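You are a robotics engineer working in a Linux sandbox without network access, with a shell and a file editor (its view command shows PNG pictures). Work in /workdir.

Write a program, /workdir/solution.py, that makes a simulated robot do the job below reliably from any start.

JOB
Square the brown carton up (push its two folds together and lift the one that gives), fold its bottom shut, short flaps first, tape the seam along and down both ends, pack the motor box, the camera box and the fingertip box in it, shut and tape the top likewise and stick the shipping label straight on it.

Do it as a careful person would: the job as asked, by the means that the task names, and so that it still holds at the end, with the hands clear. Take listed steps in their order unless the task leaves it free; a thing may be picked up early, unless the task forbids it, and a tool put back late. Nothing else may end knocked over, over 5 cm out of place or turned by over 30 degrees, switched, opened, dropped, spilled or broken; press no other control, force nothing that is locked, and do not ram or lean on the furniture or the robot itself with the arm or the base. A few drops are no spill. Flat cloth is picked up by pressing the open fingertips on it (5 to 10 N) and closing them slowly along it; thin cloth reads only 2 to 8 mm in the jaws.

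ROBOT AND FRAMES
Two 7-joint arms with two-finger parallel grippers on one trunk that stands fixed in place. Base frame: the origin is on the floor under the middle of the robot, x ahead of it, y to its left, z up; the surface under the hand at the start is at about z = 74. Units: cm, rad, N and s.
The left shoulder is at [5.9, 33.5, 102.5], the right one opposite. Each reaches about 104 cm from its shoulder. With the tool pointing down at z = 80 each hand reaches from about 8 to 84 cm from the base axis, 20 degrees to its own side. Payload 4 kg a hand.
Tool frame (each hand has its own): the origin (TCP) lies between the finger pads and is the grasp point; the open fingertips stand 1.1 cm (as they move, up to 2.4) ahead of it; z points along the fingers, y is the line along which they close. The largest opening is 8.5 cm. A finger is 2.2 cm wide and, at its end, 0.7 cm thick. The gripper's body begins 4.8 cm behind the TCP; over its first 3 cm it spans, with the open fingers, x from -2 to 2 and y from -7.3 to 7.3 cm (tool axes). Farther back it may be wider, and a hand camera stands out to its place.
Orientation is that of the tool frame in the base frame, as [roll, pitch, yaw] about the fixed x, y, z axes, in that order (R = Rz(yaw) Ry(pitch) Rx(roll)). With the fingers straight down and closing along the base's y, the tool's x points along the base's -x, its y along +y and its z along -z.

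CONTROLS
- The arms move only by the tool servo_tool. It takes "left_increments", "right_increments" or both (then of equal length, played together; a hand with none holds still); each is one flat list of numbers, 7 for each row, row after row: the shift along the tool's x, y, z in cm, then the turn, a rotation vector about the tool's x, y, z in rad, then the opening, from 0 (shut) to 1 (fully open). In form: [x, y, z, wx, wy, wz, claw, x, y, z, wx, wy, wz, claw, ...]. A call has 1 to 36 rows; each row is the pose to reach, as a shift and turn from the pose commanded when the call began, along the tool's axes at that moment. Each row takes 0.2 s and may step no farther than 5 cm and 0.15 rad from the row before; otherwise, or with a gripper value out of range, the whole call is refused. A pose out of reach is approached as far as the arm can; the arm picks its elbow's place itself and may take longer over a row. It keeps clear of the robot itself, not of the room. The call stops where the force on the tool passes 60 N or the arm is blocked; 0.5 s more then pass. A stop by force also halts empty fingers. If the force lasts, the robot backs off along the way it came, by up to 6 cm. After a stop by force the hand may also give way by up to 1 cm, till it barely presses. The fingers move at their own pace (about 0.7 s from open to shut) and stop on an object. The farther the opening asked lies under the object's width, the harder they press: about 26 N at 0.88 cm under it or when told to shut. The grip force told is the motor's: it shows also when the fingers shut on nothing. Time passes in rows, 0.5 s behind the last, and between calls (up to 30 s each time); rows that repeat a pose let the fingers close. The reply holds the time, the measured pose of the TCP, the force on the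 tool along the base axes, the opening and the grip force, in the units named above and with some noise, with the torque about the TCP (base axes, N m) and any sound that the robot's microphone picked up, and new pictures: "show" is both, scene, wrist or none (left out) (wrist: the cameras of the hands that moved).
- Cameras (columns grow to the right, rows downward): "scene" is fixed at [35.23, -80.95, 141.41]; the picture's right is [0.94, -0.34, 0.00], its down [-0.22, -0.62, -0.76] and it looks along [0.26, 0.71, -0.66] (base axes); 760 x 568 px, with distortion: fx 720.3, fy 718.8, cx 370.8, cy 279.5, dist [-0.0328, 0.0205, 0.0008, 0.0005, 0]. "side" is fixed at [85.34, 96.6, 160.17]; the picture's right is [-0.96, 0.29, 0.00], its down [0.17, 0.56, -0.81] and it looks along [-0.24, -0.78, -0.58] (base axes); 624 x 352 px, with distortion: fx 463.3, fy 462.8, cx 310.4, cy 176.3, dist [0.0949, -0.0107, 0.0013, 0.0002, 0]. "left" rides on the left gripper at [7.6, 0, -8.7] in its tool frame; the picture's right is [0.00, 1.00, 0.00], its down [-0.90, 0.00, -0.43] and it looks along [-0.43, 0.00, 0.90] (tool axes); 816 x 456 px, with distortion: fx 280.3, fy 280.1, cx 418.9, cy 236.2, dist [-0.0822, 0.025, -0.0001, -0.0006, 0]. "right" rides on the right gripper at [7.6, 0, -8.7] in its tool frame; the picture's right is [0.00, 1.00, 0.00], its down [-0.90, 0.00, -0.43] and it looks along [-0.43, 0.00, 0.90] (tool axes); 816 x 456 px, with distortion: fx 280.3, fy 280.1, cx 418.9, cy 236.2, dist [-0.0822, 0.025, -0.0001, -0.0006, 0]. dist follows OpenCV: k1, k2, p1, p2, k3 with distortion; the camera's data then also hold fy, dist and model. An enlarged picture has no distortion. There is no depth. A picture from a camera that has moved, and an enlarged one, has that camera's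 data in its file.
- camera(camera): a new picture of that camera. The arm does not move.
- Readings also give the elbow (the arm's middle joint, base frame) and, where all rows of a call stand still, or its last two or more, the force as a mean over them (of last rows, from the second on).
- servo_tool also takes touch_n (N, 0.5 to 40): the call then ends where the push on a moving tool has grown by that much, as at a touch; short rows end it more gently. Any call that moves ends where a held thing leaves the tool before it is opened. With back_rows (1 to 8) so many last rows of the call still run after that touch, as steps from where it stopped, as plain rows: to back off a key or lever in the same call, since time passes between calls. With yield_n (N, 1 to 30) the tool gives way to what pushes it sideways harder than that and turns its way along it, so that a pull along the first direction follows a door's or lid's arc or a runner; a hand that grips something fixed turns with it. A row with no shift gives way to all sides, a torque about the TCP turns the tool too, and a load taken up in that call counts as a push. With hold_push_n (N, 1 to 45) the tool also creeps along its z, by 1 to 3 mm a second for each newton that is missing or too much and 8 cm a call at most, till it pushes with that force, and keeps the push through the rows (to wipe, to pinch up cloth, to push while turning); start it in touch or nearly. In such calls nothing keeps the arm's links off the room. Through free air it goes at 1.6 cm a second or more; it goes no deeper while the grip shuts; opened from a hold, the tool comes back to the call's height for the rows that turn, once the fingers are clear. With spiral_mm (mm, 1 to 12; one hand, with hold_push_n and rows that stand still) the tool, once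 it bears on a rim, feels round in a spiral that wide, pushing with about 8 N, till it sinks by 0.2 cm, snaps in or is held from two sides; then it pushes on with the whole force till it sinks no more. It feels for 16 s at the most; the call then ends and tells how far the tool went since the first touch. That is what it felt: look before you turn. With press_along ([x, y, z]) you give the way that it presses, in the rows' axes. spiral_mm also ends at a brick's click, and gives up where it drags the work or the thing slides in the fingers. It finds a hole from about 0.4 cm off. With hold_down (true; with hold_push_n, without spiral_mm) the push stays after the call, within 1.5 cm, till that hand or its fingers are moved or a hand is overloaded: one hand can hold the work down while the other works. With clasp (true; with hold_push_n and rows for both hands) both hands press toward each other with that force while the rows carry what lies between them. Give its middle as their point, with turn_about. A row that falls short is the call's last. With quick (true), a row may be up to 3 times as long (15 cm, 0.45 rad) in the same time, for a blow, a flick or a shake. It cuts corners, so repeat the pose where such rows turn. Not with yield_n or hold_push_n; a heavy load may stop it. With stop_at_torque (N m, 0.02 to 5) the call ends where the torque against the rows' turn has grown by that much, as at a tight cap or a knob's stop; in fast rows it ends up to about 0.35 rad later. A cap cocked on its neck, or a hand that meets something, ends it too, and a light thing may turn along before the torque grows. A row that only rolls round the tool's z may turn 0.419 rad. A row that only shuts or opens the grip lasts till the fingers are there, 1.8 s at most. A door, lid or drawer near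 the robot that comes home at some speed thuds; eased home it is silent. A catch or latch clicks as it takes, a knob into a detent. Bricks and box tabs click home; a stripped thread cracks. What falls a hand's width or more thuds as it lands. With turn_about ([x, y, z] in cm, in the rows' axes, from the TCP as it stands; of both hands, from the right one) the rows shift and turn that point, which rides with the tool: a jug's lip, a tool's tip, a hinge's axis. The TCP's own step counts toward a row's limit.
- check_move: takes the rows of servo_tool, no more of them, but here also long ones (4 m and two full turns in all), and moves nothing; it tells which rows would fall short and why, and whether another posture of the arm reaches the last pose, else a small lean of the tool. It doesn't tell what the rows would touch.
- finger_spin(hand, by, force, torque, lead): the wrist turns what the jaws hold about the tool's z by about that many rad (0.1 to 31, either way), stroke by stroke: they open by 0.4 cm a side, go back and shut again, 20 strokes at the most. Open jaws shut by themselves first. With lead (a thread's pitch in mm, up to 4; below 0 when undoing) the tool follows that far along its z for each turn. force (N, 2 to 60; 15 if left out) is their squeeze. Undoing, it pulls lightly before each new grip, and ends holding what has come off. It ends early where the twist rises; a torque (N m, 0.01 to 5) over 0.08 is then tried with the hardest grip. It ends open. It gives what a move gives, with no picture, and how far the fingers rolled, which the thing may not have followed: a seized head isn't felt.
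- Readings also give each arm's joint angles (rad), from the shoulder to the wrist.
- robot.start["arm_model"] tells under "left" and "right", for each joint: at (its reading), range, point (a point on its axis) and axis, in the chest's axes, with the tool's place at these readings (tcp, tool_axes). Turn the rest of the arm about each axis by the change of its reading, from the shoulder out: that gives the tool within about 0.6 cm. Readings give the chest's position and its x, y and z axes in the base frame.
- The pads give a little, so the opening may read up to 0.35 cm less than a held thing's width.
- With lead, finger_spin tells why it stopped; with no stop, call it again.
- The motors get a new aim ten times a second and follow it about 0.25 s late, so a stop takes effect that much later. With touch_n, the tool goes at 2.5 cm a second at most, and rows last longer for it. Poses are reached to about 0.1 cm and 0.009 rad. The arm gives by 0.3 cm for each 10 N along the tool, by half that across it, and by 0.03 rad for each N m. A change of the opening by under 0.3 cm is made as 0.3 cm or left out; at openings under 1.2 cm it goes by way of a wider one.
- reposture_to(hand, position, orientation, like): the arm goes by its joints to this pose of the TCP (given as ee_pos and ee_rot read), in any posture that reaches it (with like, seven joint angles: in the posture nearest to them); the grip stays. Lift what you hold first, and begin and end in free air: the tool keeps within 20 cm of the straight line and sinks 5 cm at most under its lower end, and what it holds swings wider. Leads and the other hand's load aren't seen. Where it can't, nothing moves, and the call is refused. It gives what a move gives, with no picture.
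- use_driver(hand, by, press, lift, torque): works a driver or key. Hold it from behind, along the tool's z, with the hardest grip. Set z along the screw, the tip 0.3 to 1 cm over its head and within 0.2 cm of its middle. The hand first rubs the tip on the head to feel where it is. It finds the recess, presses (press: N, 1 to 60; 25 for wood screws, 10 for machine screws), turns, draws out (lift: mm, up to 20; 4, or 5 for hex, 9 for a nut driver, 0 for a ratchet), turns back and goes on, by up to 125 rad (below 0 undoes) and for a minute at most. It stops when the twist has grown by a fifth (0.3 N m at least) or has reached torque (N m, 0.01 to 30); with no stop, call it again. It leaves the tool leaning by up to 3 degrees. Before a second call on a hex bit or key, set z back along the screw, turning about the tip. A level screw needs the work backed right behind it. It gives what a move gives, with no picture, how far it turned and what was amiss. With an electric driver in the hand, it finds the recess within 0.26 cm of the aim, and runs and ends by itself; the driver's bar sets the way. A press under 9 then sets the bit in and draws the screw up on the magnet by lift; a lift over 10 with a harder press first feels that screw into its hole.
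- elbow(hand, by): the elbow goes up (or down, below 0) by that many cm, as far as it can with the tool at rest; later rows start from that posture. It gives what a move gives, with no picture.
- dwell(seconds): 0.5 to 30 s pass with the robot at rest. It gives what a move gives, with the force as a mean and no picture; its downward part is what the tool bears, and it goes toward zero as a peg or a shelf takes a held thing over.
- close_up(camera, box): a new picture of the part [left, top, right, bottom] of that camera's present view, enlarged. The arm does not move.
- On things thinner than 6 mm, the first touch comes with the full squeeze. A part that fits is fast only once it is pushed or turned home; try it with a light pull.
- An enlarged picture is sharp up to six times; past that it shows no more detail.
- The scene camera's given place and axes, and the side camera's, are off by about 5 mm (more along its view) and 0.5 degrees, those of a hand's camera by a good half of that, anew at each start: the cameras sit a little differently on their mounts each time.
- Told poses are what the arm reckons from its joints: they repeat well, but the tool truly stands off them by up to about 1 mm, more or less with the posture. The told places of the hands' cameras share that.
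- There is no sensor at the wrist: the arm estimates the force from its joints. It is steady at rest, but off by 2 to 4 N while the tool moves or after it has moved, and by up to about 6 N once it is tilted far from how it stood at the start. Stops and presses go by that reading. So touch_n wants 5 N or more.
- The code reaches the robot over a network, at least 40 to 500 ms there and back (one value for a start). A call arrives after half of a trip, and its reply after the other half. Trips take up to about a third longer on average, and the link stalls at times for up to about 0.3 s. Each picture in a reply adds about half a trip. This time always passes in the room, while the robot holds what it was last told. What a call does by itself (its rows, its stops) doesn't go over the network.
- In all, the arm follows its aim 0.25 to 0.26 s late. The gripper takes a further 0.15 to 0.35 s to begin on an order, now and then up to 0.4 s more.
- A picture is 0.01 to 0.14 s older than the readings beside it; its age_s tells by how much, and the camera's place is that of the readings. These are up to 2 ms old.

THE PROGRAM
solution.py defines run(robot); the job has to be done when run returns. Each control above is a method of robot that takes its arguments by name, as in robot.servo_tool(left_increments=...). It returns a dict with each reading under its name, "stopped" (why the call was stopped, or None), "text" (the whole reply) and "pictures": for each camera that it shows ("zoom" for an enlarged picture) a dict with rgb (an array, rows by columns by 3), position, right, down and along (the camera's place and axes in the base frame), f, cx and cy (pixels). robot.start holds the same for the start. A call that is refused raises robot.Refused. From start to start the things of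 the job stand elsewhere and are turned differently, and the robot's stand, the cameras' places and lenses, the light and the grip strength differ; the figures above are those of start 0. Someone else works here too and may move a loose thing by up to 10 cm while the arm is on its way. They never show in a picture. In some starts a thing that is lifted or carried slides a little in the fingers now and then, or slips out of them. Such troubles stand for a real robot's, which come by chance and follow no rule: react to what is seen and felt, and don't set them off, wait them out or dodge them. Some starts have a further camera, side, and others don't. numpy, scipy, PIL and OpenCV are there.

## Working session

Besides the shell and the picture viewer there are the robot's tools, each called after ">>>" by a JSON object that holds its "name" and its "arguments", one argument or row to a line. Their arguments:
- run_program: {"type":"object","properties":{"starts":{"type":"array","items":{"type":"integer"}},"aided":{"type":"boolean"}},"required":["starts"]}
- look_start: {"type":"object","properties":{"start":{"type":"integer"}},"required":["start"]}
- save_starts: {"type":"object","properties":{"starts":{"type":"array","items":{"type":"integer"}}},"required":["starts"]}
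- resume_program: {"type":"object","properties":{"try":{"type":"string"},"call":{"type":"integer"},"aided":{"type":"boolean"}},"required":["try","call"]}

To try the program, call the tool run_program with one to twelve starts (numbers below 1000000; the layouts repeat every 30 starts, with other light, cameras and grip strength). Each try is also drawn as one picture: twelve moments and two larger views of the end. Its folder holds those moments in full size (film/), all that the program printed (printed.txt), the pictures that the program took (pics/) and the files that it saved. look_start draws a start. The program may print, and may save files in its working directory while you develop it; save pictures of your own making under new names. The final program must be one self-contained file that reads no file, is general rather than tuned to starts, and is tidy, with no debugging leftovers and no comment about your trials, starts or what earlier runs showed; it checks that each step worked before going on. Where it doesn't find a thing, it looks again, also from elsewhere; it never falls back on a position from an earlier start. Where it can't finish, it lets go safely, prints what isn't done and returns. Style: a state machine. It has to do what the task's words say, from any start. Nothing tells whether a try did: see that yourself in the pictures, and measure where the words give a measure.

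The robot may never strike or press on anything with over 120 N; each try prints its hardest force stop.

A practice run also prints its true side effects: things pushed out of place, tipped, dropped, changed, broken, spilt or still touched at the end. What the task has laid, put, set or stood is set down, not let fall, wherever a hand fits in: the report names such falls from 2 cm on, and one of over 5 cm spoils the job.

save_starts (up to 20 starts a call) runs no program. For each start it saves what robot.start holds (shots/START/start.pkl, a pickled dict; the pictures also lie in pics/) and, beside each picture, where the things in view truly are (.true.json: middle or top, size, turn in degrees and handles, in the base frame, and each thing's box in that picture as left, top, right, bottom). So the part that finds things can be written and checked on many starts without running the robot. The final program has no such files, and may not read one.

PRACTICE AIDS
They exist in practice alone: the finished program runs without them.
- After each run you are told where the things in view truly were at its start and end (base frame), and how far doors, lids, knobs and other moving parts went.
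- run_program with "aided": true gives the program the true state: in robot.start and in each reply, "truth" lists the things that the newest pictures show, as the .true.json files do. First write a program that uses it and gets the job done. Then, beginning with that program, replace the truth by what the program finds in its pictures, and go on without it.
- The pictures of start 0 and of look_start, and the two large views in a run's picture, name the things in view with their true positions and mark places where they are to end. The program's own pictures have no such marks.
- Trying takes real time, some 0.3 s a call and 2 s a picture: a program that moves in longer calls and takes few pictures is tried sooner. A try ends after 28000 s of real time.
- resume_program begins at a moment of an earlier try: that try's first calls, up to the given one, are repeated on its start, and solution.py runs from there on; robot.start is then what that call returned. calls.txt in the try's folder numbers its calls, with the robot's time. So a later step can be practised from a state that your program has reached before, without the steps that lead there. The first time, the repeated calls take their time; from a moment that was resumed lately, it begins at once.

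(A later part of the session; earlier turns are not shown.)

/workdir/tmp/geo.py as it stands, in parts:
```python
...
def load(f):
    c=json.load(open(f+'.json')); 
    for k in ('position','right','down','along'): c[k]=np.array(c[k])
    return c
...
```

```bash
cd /workdir && for f in e1 e2 e3 e4 e14; do echo "#### $f"; cat src/$f.py; done
```

```text
#### e1
def run(robot):
    b=Bot(robot); c=np.array(b.truth['brown carton']['centre'])
    C=[c[0]-3,c[1]-5,82]
    def see(t): b.zoom('side',C,32); b.cam('scene'); b.st(t)
    # drag
    pl=np.array([c[0],c[1]+4,75.4+2.4]); pr=np.array([c[0],c[1]-22,75.4+2.4])
    b.move(left=[(pl+Z*12,DOWN,0),(pl+Z*1,)],right=[(pr+Z*12,DOWN,0),(pr+Z*1,)]); b.st()
    b.move(left=(pl-Z*1.5,),v=.2,touch_n=8); b.st()
    b.move(right=(pr-Z*1.5,),v=.2,touch_n=8); b.st()
    d=np.array([-4.5,-2,0])
    b.move(left=(b.cmd['left'][0]+d,),right=(b.cmd['right'][0]+d,),v=1); b.st('dragged')
    b.move(left=(b.cmd['left'][0]+Z*20,),right=(b.cmd['right'][0]+Z*20,)); see('up')
    c=np.array(b.truth['brown carton']['centre']); cx=c[0]; yl=c[1]+11; yh=c[1]-11
    tl=D(45); o=0.
    zl=np.array([0,-np.sin(tl),-np.cos(tl)]); zr=np.array([0,np.sin(tl),-np.cos(tl)])
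    RL=frame(zl,-X); RR=frame(zr,X)
    L=lambda y,z:(np.array([cx,y,z])-zl*tip(o),RL,o)
    Rr=lambda y,z:(np.array([cx,y,z])-zr*tip(o),RR,o)
    yr=yh-18.2
    goto(b,'left',L(yl+2,95),L(yl+2,75)); goto(b,'right',Rr(yr-2,95),Rr(yr-2,75),Rr(yh+4,92))
    b.move(left=L(yl+2,77),right=Rr(yr-2,77)); 
    b.move(left=L(yl+2,73),v=.2,touch_n=6); b.st('touchL')
    b.move(right=Rr(yr-2,73),v=.2,touch_n=6); see('touchR')
#### e2
def run(robot):
    b=Bot(robot); b.cam('side'); b.cam('scene'); c=np.array(b.truth['brown carton']['centre']); cx=c[0]; yl=c[1]+11; yh=c[1]-11
    def see(t): b.cam('scene'); b.st(t)
    def L(y,z,t):
        zl=np.array([0,-np.sin(D(t)),-np.cos(D(t))]); R=frame(zl,-X); return (np.array([cx,y,z])-zl*2.4-R[:,0]*1.1,R,0)
    def Rr(y,z,t,back=0):
        zr=np.array([0,np.sin(D(t)),-np.cos(D(t))]); R=frame(zr,-X); return (np.array([cx,y,z])-zr*(2.4-back)+R[:,0]*1.1,R,0)
    def L2(th,pre):
        t=np.interp(th,[0,15,60],[6,6,45]); return L(yl-pre,74.2+2.2*(np.sin(D(t))-np.sin(D(6))),t)
    yr=yh-18.2
    def arc(th,pre):
        t=-np.interp(th,[2,90],[6,35]); a=D(th*.45)
        return Rr(yh-18.2*np.cos(D(th))+pre*np.cos(a),74.3+18.2*np.sin(D(th))+.35-pre*np.sin(a)*.6,t,1.0)
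    b.move(right=(b.cmd['right'][0]+Z*18,))
    goto(b,'right',Rr(yr-1.5,95,-6),Rr(yr-1.5,75,-6),arc(50,0),arc(110,0))
    b.move(left=[L(yl+1.5,76.5,45),L(yl+1.5,76,6)],right=[Rr(yr-1.5,80,-6),Rr(yr-1.5,76,-6)],v=3)
    b.move(left=[L(yl+1.5,74.2,6),L(yl,74.2,6)],right=[Rr(yr-1.5,74.3,-6),arc(2,0)],v=.6); b.st('in')
    for th,pre in [(3,1.4),(6,1.4),(15,1.3),(30,.7),(45,.5),(60,.5),(75,.5),(90,.5)]:
        b.move(right=arc(th,pre),left=L2(th,pre),v=.5,w=.05,hold=2); see(th)
    b.move(right=[arc(t,.3) for t in (80,70,60,50)],v=.5,w=.05,hold=2); see('back')
    b.note(b.r.dwell(seconds=10)); see('10s')
#### e3
def run(robot):
    b=Bot(robot)
    def see(t,pr=1):
        b.cam('scene'); T=b.truth
        print(t,'%.0f'%b.last['clock'],np.round(b.force('right'),1),T['brown carton left wall']['now'],T['brown carton back wall']['now'],T['brown carton']['centre'],T['brown carton']['tilt'])
    p=b.cmd['left'][0].copy()
    b.move(left=[(p+Y*2+Z*.5,),(p+Y*4+Z*8,),(p+Z*25,)],v=2); see('left off')
    c=b.truth['brown carton']['centre']; cx=c[0]; yl=c[1]+11; yh=c[1]-11
    def Rr(y,z,t,back=0):
        zr=np.array([0,np.sin(D(t)),-np.cos(D(t))]); R=frame(zr,-X); return (np.array([cx,y,z])-zr*(2.4-back)+R[:,0]*1.1,R,0)
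    def arc(th,pre,dz=0):
        t=-np.interp(th,[2,90],[6,35]); a=D(th*.45)
        return Rr(yh-18.2*np.cos(D(th))+pre*np.cos(a),74.3+18.2*np.sin(D(th))+.35-pre*np.sin(a)*.6+dz,t,1.0)
    zl=unit([.7,-.25,-.75]); RL=frame(zl,Y); tp=np.array([cx-14.3+1.0,c[1]-2,74.4+.9])-zl*2.4
    goto(b,'left',(tp-X*6+Z*15,RL),(tp,RL))
    b.move(left=[(tp-X*3+Z*2,),(tp+Z*.5,)],v=2); b.move(left=(tp-Z*.8,),v=.3,hold=2); print(b.force('left'))
    b.move(right=[arc(25,-3,8),arc(25,-3,-.5)],v=2)
    for top in (100,120,135):
        b.move(right=[arc(t,.1,-.5) for t in range(30,top+1,5)],v=1); see(top)
        b.note(b.r.dwell(seconds=5))
        for th in range(top-15,20,-15):
            b.move(right=[arc(th+10,-.3,-.3),arc(th+5,-.5,-.3),arc(th,-.5,-.3)],v=1,hold=3); see(th)
        b.move(right=arc(25,-3,-.5),hold=3); see('free')
#### e4
def run(robot):
    b=Bot(robot); see(b,'s',('scene','side'))
    b.move(left=[(b.cmd['left'][0]+Z*1.5,),(b.cmd['left'][0]-X*4+Z*3,),(b.cmd['left'][0]-X*5+Z*26+Y*8,)],right=[(b.cmd['right'][0]+Z*22,)])
    see(b,'free')
    C0=(np.array(b.truth['brown carton left wall']['centre'])+b.truth['brown carton right wall']['centre'])/2
    a0=-25
    def P(side,k,half,dz=0):
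        C=C0+Z*(dz+np.interp(k,[0,.15,.4,.6,.85,1],[1,5,8.5,8.5,7.5,5.5])*(k>0))
        return clasp_pose(side,C,half,a0+90*k,splay=35,cam=-1)
    for h,s in (('left',1),('right',-1)):
        goto(b,h,P(s,0,14,18),P(s,0,14),P(s,.5,11),P(s,1,11),floor=96)
    b.move(left=[P(1,0,14)],right=[P(-1,0,14)])
    b.move(left=[P(1,0,10.6)],right=[P(-1,0,10.6)],v=.5,hold=2); see(b,'clasp')
    ks=np.linspace(0,1,13)[1:]
    b.move(left=[P(1,k,10.6) for k in ks[:6]],right=[P(-1,k,10.6) for k in ks[:6]],v=1,w=.07); see(b,'half')
    b.move(left=[P(1,k,10.6) for k in ks[6:]],right=[P(-1,k,10.6) for k in ks[6:]],v=1,w=.07); see(b,'full',('scene','side'))
    b.move(left=[P(1,1,10.6,-.8)],right=[P(-1,1,10.6,-.8)],v=.3); see(b,'down')
    b.move(left=[P(1,1,14,-.8)],right=[P(-1,1,14,-.8)],v=.5); see(b,'rel',('scene','side'))
#### e14
def turn(b,C0,u0,C1,a0=-55,splay=55,lift=4):
    y0=np.arctan2(-u0[0],u0[1])
    def P(side,k,half,dz=0):
        C=C0+(C1-C0)*k; C[2]=np.interp(k,[0,.1,.3,.7,.9,1],[C0[2],C0[2]+2,max(C0[2],C1[2])+lift,max(C0[2],C1[2])+lift-1,C1[2]+3,C1[2]+.8])+dz
        return clasp_pose(side,C,half,a0+90*k,splay=splay,cam=-1,yaw=y0*(1-k))
    for h,s in (('left',1),('right',-1)):
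        goto(b,h,P(s,0,14,14),P(s,0,14),P(s,.5,11),P(s,1,11),floor=92)
    b.move(left=[P(1,0,14)],right=[P(-1,0,14)])
    b.move(left=[P(1,0,10.7)],right=[P(-1,0,10.7)],v=.7,hold=2); see(b,'clasp')
    ks=np.linspace(0,1,11)[1:]
    b.move(left=[P(1,k,10.7) for k in ks],right=[P(-1,k,10.7) for k in ks],v=1.5,w=.08); see(b,'full',('side',))
    b.move(left=[P(1,1,10.7,-1)],right=[P(-1,1,10.7,-1)],v=.3); see(b,'down',())
    for i in range(2):
        if not b.move(left=[P(1,1,14,-1)],right=[P(-1,1,14,-1)],v=.7)['stopped']: break
    b.move(left=[P(1,1,15,14)],right=[P(-1,1,15,14)]); see(b,'rel',('scene','side')); print(carton(b))
def run(robot):
    b=Bot(robot); see(b,'s',('scene','side'))
    g=grip_in_gun(45); G=rot(Z,D(10)); O=np.array([50.9,-59.6,76.9]); p=O+G@g[0]; R=G@g[1]
    for i in range(2):
        if not b.move(left=up(b.cmd['left'],6))['stopped']: break
    b.move(left=(b.cmd['left'][0]+Z*12+Y*14,))
    load=np.array([[*(g[1].T@(np.array(q)-g[0])),r] for *q,r in [(14,-5,0,3),(3.1,.75,0,6),(-13,-1.7,0,3)]])
    goto(b,'right',(p+Z*25,R),(p,R),floor=94,load=load)
    b.move(right=(p+Z*3,R)); see(b,'gun'); print(*gunerr(b,g))
    b.move(right=(p,R),v=.5,hold=2); see(b,'gun down',())
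    b.grip('right',.7,2); b.move(right=(p+Z*22,R)); see(b,'free',('scene','side')); print(b.truth['red tape gun'])
    C,u=carton(b)
    turn(b,C,u,np.array([46.,-18,83.45]))
    C,u=carton(b)
    turn(b,C,u,np.array([48.,-18,79.3]),lift=4)
    b.move(right=(np.array([48,-45,102]),))
    C,u=carton(b); v=np.cross(u,Z)
    for name,sx,sy,flip in (('motor box',3.9,3.3,1),('camera box',-4.6,3.3,-1),('fingertip box',2,-3.3,1)):
        t=b.truth[name]; L,W,H=t['size']; c=np.array(t['centre']); o=(W+2)/8.5
        Rp=frame(-Z,u*flip); q=C+v*sx+u*sy; q[2]=74.9+H-.3
        p=np.array([c[0],c[1],74+H-.3]); best=None
        for f in (1,-1):
            R=frame(-Z,rot(Z,D(t['yaw']))@Y*f)
            sc=best_posture(kins(b)['left'],1,[(p+Z*12,R),(p,R),(p+Z*24,R),(q+Z*23,Rp),(q,Rp)],np.array(b.last['left_joint angles']))[0]
            if best is None or sc>best[0]: best=(sc,R)
        R=best[1]
        goto(b,'left',(p+Z*22,R,o),(p,R),(p+Z*24,R),(q+Z*23,Rp),(q,Rp),floor=96)
        b.move(left=[(p+Z*3,R,o)]); b.move(left=(p,R,o),v=1.5); b.grip('left',0,2)
        b.move(left=[(p+Z*24,R)],hold=3); see(b,name,()); print(b.last['left_gripper_width'])
        b.move(left=[(q+Z*23,Rp),(q+Z*2,Rp)]); see(b,'over',('side',))
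        b.move(left=(q,Rp),v=.5,hold=2); see(b,'set',())
        b.grip('left',(W+1)/8.5,2); b.move(left=(q+Z*23,Rp)); see(b,'up',('left',)); print(b.truth[name])
    see(b,'end',('scene','side'))
```

```bash
cd /workdir && for f in e6 e8 e10 e11 e12 e13 e16; do echo "#### $f"; cat src/$f.py; done
```

```text
#### e6
def run(robot):
    b=Bot(robot); see(b,'s',('scene','side'))
    C,u=carton(b); print(C,u); v=np.cross(u,Z)
    P=lambda s,a,half,dz:clasp_pose(s,C+Z*dz,half,a,splay=35,cam=-1)
    b.move(left=[P(1,65,14,0),P(1,10,17,16)],right=[P(-1,65,14,0),P(-1,10,17,16)])
    T=np.array([C[0],C[1],C[2]+5.3])
    S=lambda s,th:flap_pose(T+u*s*11,u*s,th,6.5,np.interp(th,[0,90,140],[45,20,15]),gap=1.3)
    for h,s in (('left',1),('right',-1)):
        goto(b,h,up(S(s,-20),8),S(s,-20),S(s,135),floor=100)
    b.move(left=S(1,-20),right=S(-1,-20))
    for ts in (range(0,61,10),range(70,101,10),range(110,136,5)):
        b.move(left=[S(1,t) for t in ts],right=[S(-1,t) for t in ts],v=1.5,hold=2); see(b,ts[-1],('scene','side'))
    b.move(left=[S(1,100),S(1,60),up(S(1,60),12)],right=[S(-1,100),S(-1,60),up(S(-1,60),12)],v=2); see(b,'rel',('scene','side'))
    Lf=lambda s,th:flap_pose(T+v*s*9.2-Z*.2,v*s,th,5.5,np.interp(th,[0,90],[30,25]),gap=1.3)
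    for h,s in (('left',-1),('right',1)):
        goto(b,h,up(Lf(s,-25),10),Lf(s,-25),Lf(s,90),floor=104)
    b.move(left=Lf(-1,-25),right=Lf(1,-25))
    for ts in (range(0,61,10),range(70,91,10),range(95,101,5)):
        b.move(left=[Lf(-1,t) for t in ts],right=[Lf(1,t) for t in ts],v=1.5,hold=2); see(b,ts[-1],('scene','side'))
    b.move(left=[Lf(-1,70),Lf(-1,30),up(Lf(-1,30),12)],right=[Lf(1,70),Lf(1,30),up(Lf(1,30),12)],v=2); see(b,'rel',('scene','side'))
#### e8
def run(robot):
    b=Bot(robot); see(b,'s',('side',)); b.cam('scene')
    C,u=carton(b); v=np.cross(u,Z)
    T=np.array([C[0],C[1],C[2]+5.3])
    S=lambda s,th:flap_pose(T+u*s*11,u*s,th,6.5,np.interp(th,[0,90,140],[45,20,0]),gap=1.3)
    b.move(left=[S(1,60),S(1,100),S(1,130)],right=[S(-1,60),S(-1,100),S(-1,130)],v=2)
    for t in (140,145,150,155,160,165):
        r=b.move(left=S(1,t),right=S(-1,t),v=.5,hold=2); see(b,t,('side',))
        if r['stopped'] or abs(b.force('left')[1])>15: break
    b.move(left=[S(1,130),S(1,100),S(1,60),up(S(1,60),14)],right=[S(-1,130),S(-1,100),S(-1,60),up(S(-1,60),14)],v=2); see(b,'rel',('side',))
    T=np.array([C[0],C[1],C[2]+5.1])
    RL=rot(v,-D(12))@lean(-v,30); RR=rot(v,D(12))@lean(v,0)
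    def Lf(s,th):
        out=-v*s; d=Z*np.cos(D(th))-out*np.sin(D(th)); n=out*np.cos(D(th))+Z*np.sin(D(th))
        return at(T+out*9.2+d*np.interp(th,[0,90],[7.2,5.5])+n*1.4,RL if s>0 else RR,0,1.0)
    for h,s in (('right',-1),('left',1)):
        goto(b,h,up(Lf(s,-20),10),Lf(s,-20),Lf(s,90),floor=104)
    b.move(left=Lf(1,-20),right=Lf(-1,-20))
    for ts in ([0,10],[20],[30],range(40,91,10),range(95,101,5)):
        r=b.move(left=[Lf(1,t) for t in ts],right=[Lf(-1,t) for t in ts],v=1.5,hold=2); see(b,ts[-1],('side',))
        if r['stopped']: return
    b.move(left=[Lf(1,70),Lf(1,30),up(Lf(1,30),6)],right=[Lf(-1,70),Lf(-1,30),up(Lf(-1,30),6)],v=2); see(b,'rel',('scene','side'))
#### e10
def run(robot):
    b=Bot(robot); see(b,'s',('scene','side'))
    C,u=carton(b); v=np.cross(u,Z)
    T=np.array([C[0],C[1],C[2]+5.25])
    g=grip_in_gun(45); G=rot(Z,D(10)); O=np.array([50.9,-59.6,76.9])
    p=O+G@g[0]; R=G@g[1]
    b.move(left=up(b.cmd['left'],6),right=up(b.cmd['right'],6))
    goto(b,'right',(p+Z*22,R,.7),(p,R),floor=92)
    H=lambda dz:at(T+u*7+Z*dz,lean(u,35,-1),1.)
    goto(b,'left',H(12),H(0),floor=100)
    b.move(left=H(2),right=(p+Z*5,R,.7)); b.move(left=H(.2),right=(p,R,.7),v=1.5,hold=1); see(b,'h',('side',))
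    b.move(left=H(-.3),right=(p,R,0),hold=4);  see(b,'h',('side',))
    b.move(right=(p+Z*25,),v=3)
    W=lambda a,h,ph:gun_pose(T+u*a+Z*h,u,ph,g)
    load=np.array([[*(g[1].T@(np.array(q)-g[0])),r] for *q,r in [(14,-5,0,3),(3.1,.75,0,6),(-13,-1.7,0,3)]])
    goto(b,'right',W(-17,4,70),W(-14,-6.5,70),W(0,1.2,55),W(12.4,-6.5,42),floor=92,load=load)
    b.move(right=W(-14,-6.5,70)); see(b,'pre',('side','right','left')); print(*gunerr(b,g))
    b.zoom('side',T-u*12,18)
#### e11
def run(robot):
    b=Bot(robot); see(b,'s',('scene','side'))
    C,u=carton(b); v=np.cross(u,Z)
    T=np.array([C[0],C[1],C[2]+5.25])
    g=grip_in_gun(45)
    W=lambda a,h,ph:gun_pose(T+u*a+Z*h,u,ph,g)
    def rep(t,z=None,cam='side'):
        r=b.last; F=b.force('right')
        if z is not None: b.zoom(cam,T+u*z,16)
        print(t,'L',np.round(b.force('left')),'R',np.round(F),np.round(r['right_wrist_torque'],2),*(gunerr(b,g) if z is not None else ()))
    b.move(left=up(b.cmd['left'],-.3),right=W(-14,-5.5,86))
    b.move(right=[W(-11.4,-5.5,86),W(-11.4,-1,82),W(-11.4,0,80),W(-11.1,.5,78),W(-10.5,.8,75),W(-3,.8,62)],v=1); rep('mid')
    d=unit(u*np.cos(D(30))+v*np.sin(D(30)))
    H=lambda dz:at(T+u*5+v*7.2+Z*dz,lean(d,50,-1),0)
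    b.move(left=up(b.cmd['left'],3))
    b.move(left=[H(4),H(.4)],right=[W(-3,.8,62)]); 
    b.move(left=H(0),hold=1); rep('hold'); print(b.last['left_elbow'])
    b.note(b.r.elbow(hand='left',by=-10)); print(b.last['left_elbow'])
    b.move(right=W(10.,.8,42),v=1.5); rep('end')
    b.move(right=[W(11.6,.9,42),W(12.6,.7,42),W(12.7,-.2,42),W(11.8,-1.,42)],v=.7,hold=1); rep('corner',12,'scene')
    b.move(right=[W(11.8,-5.5,42)],v=.8,hold=1); rep('down',12,'scene')
    for ph in (47,52,57,62,67):
        b.move(right=W(12.,-5.5,ph),w=.04); rep(ph)
    b.zoom('scene',T+u*12,16)
    b.move(right=[W(15,-5.5,66)],v=1); rep('away')
    b.move(right=[W(16,8,70),W(0,12,80)],v=3); rep('away',10,'scene')
#### e12
def lab(b,t):
    L=b.truth.get('shipping label'); print(t,'t%.0f'%b.last['clock'],np.round(b.force('left'),1),'w%.2f'%b.last['left_gripper_width'],{k:v for k,v in L.items() if k not in('box','name')})
def run(robot):
    b=Bot(robot); L=b.truth['shipping label']; c=np.array(L['centre'])
    E=c-X*5.7
    def Hd(p,pitch,o,yaw=0):
        z=rot(Z,D(yaw))@np.array([np.cos(D(pitch)),0,-np.sin(D(pitch))]); R=frame(z,-Z)
        if R[1,0]<0: R=frame(z,Z)
        return (p-z*2.4,R,o)
    b.move(right=(np.array([45,-40,102]),))
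    G=E+X*1.5+Z*.15; P=15
    goto(b,'left',Hd(G-X*5+Z*14,P,.3),Hd(G,P,.3),Hd(np.array([42,-16,77]),35,0),floor=84)
    b.move(left=[Hd(G-X*4+Z*1.,P,.3)]); lab(b,'pre')
    b.move(left=[Hd(G,P,.3)],v=1); lab(b,'in')
    b.grip('left',0,2); b.zoom('side',c,14); lab(b,'shut')
    b.move(left=[Hd(G+Z*2+X*.3,25,0)],v=.4,w=.04); b.zoom('side',c,14); lab(b,'lift2')
    b.move(left=[Hd(G-X*1+Z*5,25,0)],v=.5); b.zoom('side',c,14); lab(b,'lift5')
    b.move(left=[Hd(G-X*6+Z*9,25,0)],v=1,hold=3); b.zoom('side',c-X*4+Z*5,14); b.cam('left'); lab(b,'up')
    b.move(left=[Hd(np.array([42,-16,88]),25,0)],v=3,hold=3); b.zoom('side',[47,-16,82],14); b.zoom('scene',[47,-16,82],14); lab(b,'over')
#### e13
def lab(b,t):
    L=b.truth.get('shipping label'); print(t,'t%.0f'%b.last['clock'],np.round(b.force('left'),1),np.round(b.force('right'),1),'w%.2f'%b.last['left_gripper_width'],{k:v for k,v in L.items() if k not in('box','name','size')})
def run(robot):
    b=Bot(robot)
    def Hd(p,pitch,o,yaw=0):
        z=rot(Z,D(yaw))@np.array([np.cos(D(pitch)),0,-np.sin(D(pitch))]); R=frame(z,-Z)
        if R[1,0]<0: R=frame(z,Z)
        return (p-z*2.4,R,o)
    F=np.array([47,-16,75.4]); c=F-X*4
    def sh(t): b.zoom('scene',c,12); lab(b,t)
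    b.move(left=Hd(F-X*7.5+Z*6.5,25,0),v=2,hold=2); sh('above')
    b.move(left=[Hd(F-X*8.6+Z*4.5,25,0),Hd(F-X*9.3+Z*2.8,25,0),Hd(F-X*9.6+Z*1.8,28,0)],v=.6,hold=1); sh('laid')
    R=lean(-Y,25); 
    goto(b,'right',at(F-X*2+Z*10,R),at(F-X*2,R),floor=84)
    b.move(right=at(F-X*2+Z*1.5,R)); b.move(right=at(F-X*2-Z*.2,R),v=.4,hold=2); sh('press')
    b.grip('left',.25,2); sh('open')
    b.move(left=Hd(F-X*14+Z*2.2,28,.25),v=.5,hold=2); sh('out')
    b.move(right=at(F-X*2+Z*5,R),v=1,hold=3); sh('free')
#### e16
def run(robot):
    b=Bot(robot); see(b,'s',('scene','side'))
    C,u=carton(b); v=np.cross(u,Z)
    T=C+Z*5.3
    S=lambda s,th:flap_pose(T+u*s*11,u*s,th,6.5,np.interp(th,[0,90,140],[45,20,15]),gap=1.3)
    b.move(left=(b.cmd['left'][0]+Z*4+Y*20,))
    for h,s in (('left',1),('right',-1)):
        goto(b,h,up(S(s,-20),12),S(s,-20),S(s,115),floor=96)
    b.move(left=S(1,-20),right=S(-1,-20))
    b.move(left=[S(1,t) for t in range(0,121,12)],right=[S(-1,t) for t in range(0,121,12)],v=1.5,hold=2); see(b,'short')
    b.move(left=[S(1,90),S(1,50),up(S(1,50),12)],right=[S(-1,90),S(-1,50),up(S(-1,50),12)],v=2); see(b,'rel')
    T=C+Z*5.1
    RL=rot(v,-D(15))@lean(-v,30); RR=rot(v,D(12))@lean(v,0)
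    def Lf(s,th,y=0):
        out=-v*s; d=Z*np.cos(D(th))-out*np.sin(D(th)); n=out*np.cos(D(th))+Z*np.sin(D(th))
        return at(T+u*y+out*9.2+d*np.interp(th,[0,90],[7.8,5.5])+n*1.4,RL if s>0 else RR,0,1.0)
    H=lambda x,z:at(C+Z*(4.6+z)+v*x,frame(-Z,u),1.)
    goto(b,'left',up(Lf(1,-20,4),10),Lf(1,-20,4),Lf(1,90,6),floor=96)
    goto(b,'right',H(4,13),H(4,0),floor=96)
    b.move(left=Lf(1,-20,4),right=H(4,4.5)); b.move(right=[H(4,.55)],v=1,hold=1); see(b,'straddle',('scene','side'))
    b.grip('right',.62,3); see(b,'closed',('scene','side'))
    for ts in ([0,10],[20],[30],[40,50,60],[70,80,90],[95]):
        r=b.move(left=[Lf(1,t,4) for t in ts],v=1.5,hold=2); see(b,ts[-1])
        if r['stopped']: return
    for i in range(2):
        if not b.move(right=[up(b.cmd['right'],13)],v=2)['stopped']: break
    see(b,'out')
    b.move(right=[up(Lf(-1,-20,-5),9),Lf(-1,-20,-5)],v=3); see(b,'behind')
    for ts in ([0,10],[20,30],[40,50,60],[70,80,90],[95]):
        r=b.move(right=[Lf(-1,t,-5) for t in ts],v=1.5,hold=2); see(b,ts[-1])
        if r['stopped']: return
    b.zoom('scene',T,18)
    b.move(left=[Lf(1,70,4),Lf(1,30,4),up(Lf(1,30,4),6)],right=[Lf(-1,70,-5),Lf(-1,30,-5),up(Lf(-1,30,-5),6)],v=2); see(b,'rel',('scene','side'))
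```

```bash
cd /workdir && cat tmp/lay.py tmp/mont.py && python3 tmp/lay.py && ls runs shots/0 shots/0/pics && python3 -c "
import json;d=json.load(open('shots/0/pics/000_scene.true.json'))
for t in (d if isinstance(d,list) else d.get('things',d)): print(t)"
```

```text
import json,glob,pickle,numpy as np,cv2
def truth(s):
    T={}
    for f in glob.glob(f'/workdir/shots/{s}/pics/*.true.json'):
        for t in json.load(open(f))['things']: T[t['name']]=t
    return T
if __name__=='__main__':
    for s in range(30):
        T=truth(s); g=lambda n:(('%5.1f %5.1f %4.0f'%(*T[n]['centre'][:2],T[n]['yaw'])) if n in T else ' '*16)
        print('%2d'%s,'|'.join(g(n) for n in ('brown carton','masking tape','red tape gun','label feeder','motor box','camera box','fingertip box')))
    print(sorted({n for s in range(30) for n in truth(s) if 'carton' not in n}))
import sys
from PIL import Image, ImageDraw
# mont.py out cols width files...
out,cols,w=sys.argv[1],int(sys.argv[2]),int(sys.argv[3]); fs=sys.argv[4:]
ims=[Image.open(f).convert('RGB') for f in fs]
ims=[im.resize((w,int(im.height*w/im.width)),Image.LANCZOS) for im in ims]
rows=[ims[i:i+cols] for i in range(0,len(ims),cols)]
H=sum(max(i.height for i in r) for r in rows)
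W=Image.new('RGB',(w*cols,H)); y=0;k=0
for r in rows:
    for i,im in enumerate(r):
        W.paste(im,(i*w,y)); d=ImageDraw.Draw(W); d.rectangle([i*w,y,i*w+110,y+12],fill=(0,0,0)); d.text((i*w+2,y),fs[k].split('/')[-1][:-4],fill=(255,255,0));k+=1
    y+=max(i.height for i in r)
W.save(out)
 0  61.8 -15.9  -95|                |                | 68.2  16.1  -83| 43.8   5.2  -66| 43.2  29.3  -32| 45.1  17.0   45
 1  38.8 -23.9  -76|                | 40.9 -64.6   10| 54.1   5.1  -98| 30.2   0.0  -42| 30.6  15.7  136| 39.3   7.1   89
 2  56.8  -9.1 -109| 63.5  32.0  -90|                | 66.6  13.0  -90| 50.8  25.7  130| 39.9  20.6    4| 61.8  22.4  180
 3  59.2 -23.9  -88| 63.5  22.0  -90|                | 66.6   3.0  -90| 39.1   3.6 -106| 43.4  16.1  116| 51.5  -2.5   63
 4  45.9  -9.4 -106| 53.5  37.0  -90|                | 50.0  18.0  -88| 41.4  39.0 -169| 37.5  28.1   19| 34.8  16.7   -3
 5  41.4 -24.5  -79|                |                | 51.7   0.6  -85| 36.3   6.5   38| 44.8  17.2   98| 38.1  -4.6  -24
 6  52.1 -26.3  -96| 63.5  17.0  -90|                | 67.7  -0.6  -56| 39.3  -1.8  -77| 49.5   2.5  138| 52.8  -8.2 -162
 7  62.0 -17.2 -109| 68.5  27.0  -90|                |                | 51.1   2.2 -108| 54.7  18.5  121| 62.1   2.8   98
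 8  60.7 -20.6  -94| 63.5  22.0  -90|                | 66.7  -0.9  -95| 42.6  -2.2  -47| 44.3  13.9  -29| 52.8  -2.0  -92
 9  57.5  -5.9  -90| 68.5  37.0  -90| 60.9 -49.6   10|                | 55.3  27.1  -87| 44.5  23.4  170| 46.4  12.9  -37
10  42.5 -10.9  -90| 53.5  32.0  -90|                | 56.6  13.0  -90| 34.6  29.6   46| 28.1   7.8  -62| 42.6  16.1 -121
11  36.3 -21.3  -92| 53.5  22.0  -90|                | 56.1  -2.4  -95| 33.4   4.5   90| 41.6  19.5   35| 47.2   9.6    7
12  51.0 -23.7  -83| 63.5  22.0  -90|                | 69.6   6.0  -83| 40.4  -1.1    7| 47.6   9.0   12| 54.3  -0.4   90
13  42.5 -15.9  -90| 53.5  27.0  -90|                | 56.6   8.0  -90| 30.8   0.1  112| 29.5  16.9    8| 42.0  16.0 -117
14  52.0 -25.6  -82|                | 50.9 -64.6   10|                | 44.7  -4.2  102| 32.6  12.3   59| 41.0  12.9   88
15  42.5 -15.9  -90| 53.5  27.0  -90|                | 56.6   8.0  -90| 43.5   4.9 -115| 30.6  16.2    2| 41.1  18.8   78
16  35.4 -11.0  -85| 53.5  32.0  -90|                | 56.2  14.1  -83| 30.2   6.5  -48| 40.0  26.5  129| 42.8  12.6  118
17  47.5 -15.9  -90| 58.5  27.0  -90|                | 61.6   8.0  -90| 34.8  15.4 -173| 37.1  24.5  124| 47.4  11.3  -44
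18  40.2 -11.1  -93| 53.5  37.0  -90|                | 58.2  15.0 -106| 32.5  12.9 -176| 42.6  31.3   10| 33.5  22.3  -31
19  42.1 -11.9  -80|                |                | 56.3  12.1  -77| 33.7  23.0    0| 36.1   5.2 -113| 43.4  16.2   57
20  48.6 -19.6  -92| 63.5  22.0  -90|                |                | 37.1   8.0  -82| 50.1  12.0  -98| 52.5   1.1 -172
21  47.5 -20.9  -90| 58.5  22.0  -90|                | 61.6   3.0  -90| 33.8  16.3  133| 49.1  10.2  -54| 47.2  -4.9   34
22  41.7 -20.8  -69| 53.5  17.0  -90| 45.9 -69.6   10| 58.8   0.3  -97| 30.7  -2.8   20| 40.6  13.4  158| 44.9   3.4   12
23  63.1 -25.3 -124|                | 60.9 -64.6   10|                | 48.2  -2.7  -65| 46.5   7.4 -158| 58.0  -3.4 -127
24  49.0 -21.3  -97| 58.5  22.0  -90|                | 60.6   1.2  -77| 38.4  -3.6   33| 47.3  10.3   52| 36.6  10.4  112
25  42.0 -13.2  -89| 58.5  32.0  -90|                | 61.6  14.9  -70| 40.6  14.0   15| 47.7   5.9   94| 48.5  29.1  101
26  47.1 -20.7  -92| 53.5  27.0  -90|                | 56.6   8.0  -90| 28.0   2.8   -9| 42.0  16.6   97| 44.7   0.6   85
27  44.6 -20.9  -87| 48.5  22.0  -90|                | 51.3   6.8  -80| 28.1   3.4   68| 37.2  18.8   96| 38.2   2.0   56
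28  42.5 -10.9  -90| 53.5  32.0  -90|                | 56.6  13.0  -90| 32.2   6.7   94| 39.4  26.4   67| 30.9  19.4   66
29  45.1 -19.7  -99| 58.5  27.0  -90|                | 62.3  10.8  -79| 37.3   1.9 -164| 39.4  25.4  -99| 49.4  15.1 -128
['camera box', 'fingertip box', 'label feeder', 'leaflet', 'masking tape', 'motor box', 'parts bin', 'red tape gun', 'shipping label']
runs:
003_start0
004_start0
005_start17
006_start17
007_start17
008_start17
009_start17
010_start17
011_start17
012_start17
013_start17
014_start17
015_start17
016_start17
017_start17
018_start17
019_start17
020_start17
021_start17
022_start17
023_start17
024_start17
025_start17
026_start17
027_start17
028_start1
028_start17
028_start22
028_start9
029_start17
030_start17
031_start17
032_start17
033_start17
034_start17
035_start17
036_start17

shots/0:
pics
start.pkl

shots/0/pics:
000_left.json
000_left.png
000_left.true.json
000_right.json
000_right.png
000_right.true.json
000_scene.json
000_scene.png
000_scene.true.json
000_side.json
000_side.png
000_side.true.json
{'name': 'brown carton', 'centre': [61.8, -15.9, 74.2], 'size': [22.0, 10.1, 0.4], 'yaw': -95.0, 'tilt': 0, 'foot_top_z': [74.0, 74.3]}
{'name': 'motor box', 'centre': [43.8, 5.2, 76.0], 'size': [8.0, 4.5, 4.0], 'yaw': -66.0, 'tilt': 0, 'foot_top_z': [74.0, 78.0], 'box': [198, 216, 258, 275]}
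{'name': 'brown carton inside', 'top': [57.3, -15.5, 83.4], 'size': [20.8, 17.0], 'yaw': -95.0}
{'name': 'camera box', 'centre': [43.2, 29.3, 75.7], 'size': [6.5, 5.0, 3.5], 'yaw': -32.0, 'tilt': 0, 'foot_top_z': [74.0, 77.5], 'box': [172, 147, 221, 184]}
{'name': 'fingertip box', 'centre': [45.1, 17.0, 75.5], 'size': [9.0, 4.0, 3.0], 'yaw': 45.0, 'tilt': 0, 'foot_top_z': [74.0, 77.0], 'box': [194, 178, 249, 225]}
{'name': 'shipping label', 'centre': [65.6, 15.8, 81.5], 'size': [9.1, 11.4, 0.0], 'yaw': -83.0, 'tilt': 0, 'foot_top_z': [81.4, 81.6], 'box': [330, 130, 391, 169]}
{'name': 'brown carton left bottom flap', 'centre': [52.7, -13.2, 74.9], 'handles': [[48.7, -15.8, 75.0]], 'moves': 'turns', 'axis': [-0.09, -1.0, 0.03], 'pivot': [57.3, -13.6, 74.9], 'now': 0.0, 'shut_open': [90.0, 0.0], 'box': [279, 272, 373, 372]}
{'name': 'brown carton front bottom flap', 'centre': [52.1, -15.0, 74.2], 'handles': [[48.7, -11.1, 74.2]], 'moves': 'turns', 'axis': [0.09, 1.0, 0.0], 'pivot': [56.7, -15.4, 74.2], 'now': 0.0, 'shut_open': [90.0, 0.0], 'box': [276, 284, 370, 401]}
{'name': 'brown carton back bottom flap', 'centre': [50.6, -33.2, 75.2], 'handles': [[46.5, -36.4, 75.2]], 'moves': 'turns', 'axis': [-0.09, -1.0, 0.0], 'pivot': [55.2, -33.6, 75.2], 'now': 0.0, 'shut_open': [90.0, 0.0], 'box': [298, 360, 425, 531]}
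{'name': 'brown carton right bottom flap', 'centre': [50.8, -35.1, 74.5], 'handles': [[47.3, -31.8, 74.4]], 'moves': 'turns', 'axis': [0.09, 1.0, -0.03], 'pivot': [55.4, -35.5, 74.5], 'now': -0.0, 'shut_open': [90.0, 0.0], 'box': [341, 511, 425, 533]}
{'name': 'brown carton left wall', 'centre': [62.0, -14.0, 74.9], 'moves': 'turns', 'axis': [-1.0, 0.09, 0.0], 'pivot': [61.2, -23.0, 75.0], 'now': 2.0, 'shut_open': [90.0, 0.0], 'box': [341, 260, 446, 358]}
{'name': 'brown carton back wall', 'centre': [60.2, -34.0, 75.2], 'moves': 'turns', 'axis': [-1.0, 0.09, 0.0], 'pivot': [59.2, -45.0, 75.0], 'now': 178.0, 'shut_open': [90.0, 0.0], 'box': [370, 343, 520, 514]}
{'name': 'brown carton right wall', 'centre': [60.0, -35.9, 74.5], 'moves': 'turns', 'axis': [-1.0, 0.09, 0.0], 'pivot': [60.8, -26.8, 74.3], 'now': 2.0, 'shut_open': [90.0, 0.0], 'box': [429, 493, 515, 515]}
{'name': 'label feeder', 'centre': [68.2, 16.1, 77.7], 'size': [12.0, 11.8, 7.5], 'yaw': -83.0, 'tilt': 0, 'foot_top_z': [74.0, 81.5], 'box': [326, 125, 410, 211]}
{'name': 'brown carton left top flap', 'centre': [71.2, -14.8, 74.9], 'handles': [[75.0, -15.1, 74.9]], 'moves': 'turns', 'axis': [0.09, 1.0, -0.03], 'pivot': [66.6, -14.4, 74.9], 'now': 0.0, 'shut_open': [90.0, 0.0], 'box': [405, 251, 512, 343]}
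{'name': 'brown carton front top flap', 'centre': [71.4, -16.7, 74.2], 'handles': [[75.2, -17.1, 74.2]], 'moves': 'turns', 'axis': [-0.09, -1.0, 0.0], 'pivot': [66.8, -16.3, 74.2], 'now': 0.0, 'shut_open': [90.0, 0.0], 'box': [450, 253, 513, 345]}
```

```bash
cd /workdir && python3 tmp/mont.py tmp/m.png 2 800 shots/2/pics/000_scene.png shots/2/pics/000_side.png shots/2/pics/000_left.png shots/2/pics/000_right.png 2>&1; ls shots/2/pics; ls runs/036_start17 runs/036_start17/pics | head -60
```

```text
000_left.json
000_left.png
000_left.true.json
000_right.json
000_right.png
000_right.true.json
000_scene.json
000_scene.png
000_scene.true.json
000_side.json
000_side.png
000_side.true.json
runs/036_start17:
calls.txt
film
film.png
pics
printed.txt
solution.py

runs/036_start17/pics:
346_left.json
346_left.png
347_scene.json
347_scene.png
348_side.json
348_side.png
356_scene.json
356_scene.png
358_scene.json
358_scene.png
366_scene.json
366_scene.png
367_side.json
367_side.png
369_scene.json
369_scene.png
370_side.json
370_side.png
372_scene.json
372_scene.png
374_scene.json
374_scene.png
376_scene.json
376_scene.png
378_scene.json
378_scene.png
380_scene.json
380_scene.png
382_scene.json
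382_scene.png
384_scene.json
384_scene.png
386_scene.json
386_scene.png
388_scene.json
388_scene.png
390_scene.json
390_scene.png
392_scene.json
392_scene.png
394_scene.json
394_scene.png
396_scene.json
396_scene.png
397_scene.json
397_scene.png
398_zoom.json
398_zoom.png
400_scene.json
400_scene.png
401_side.json
```

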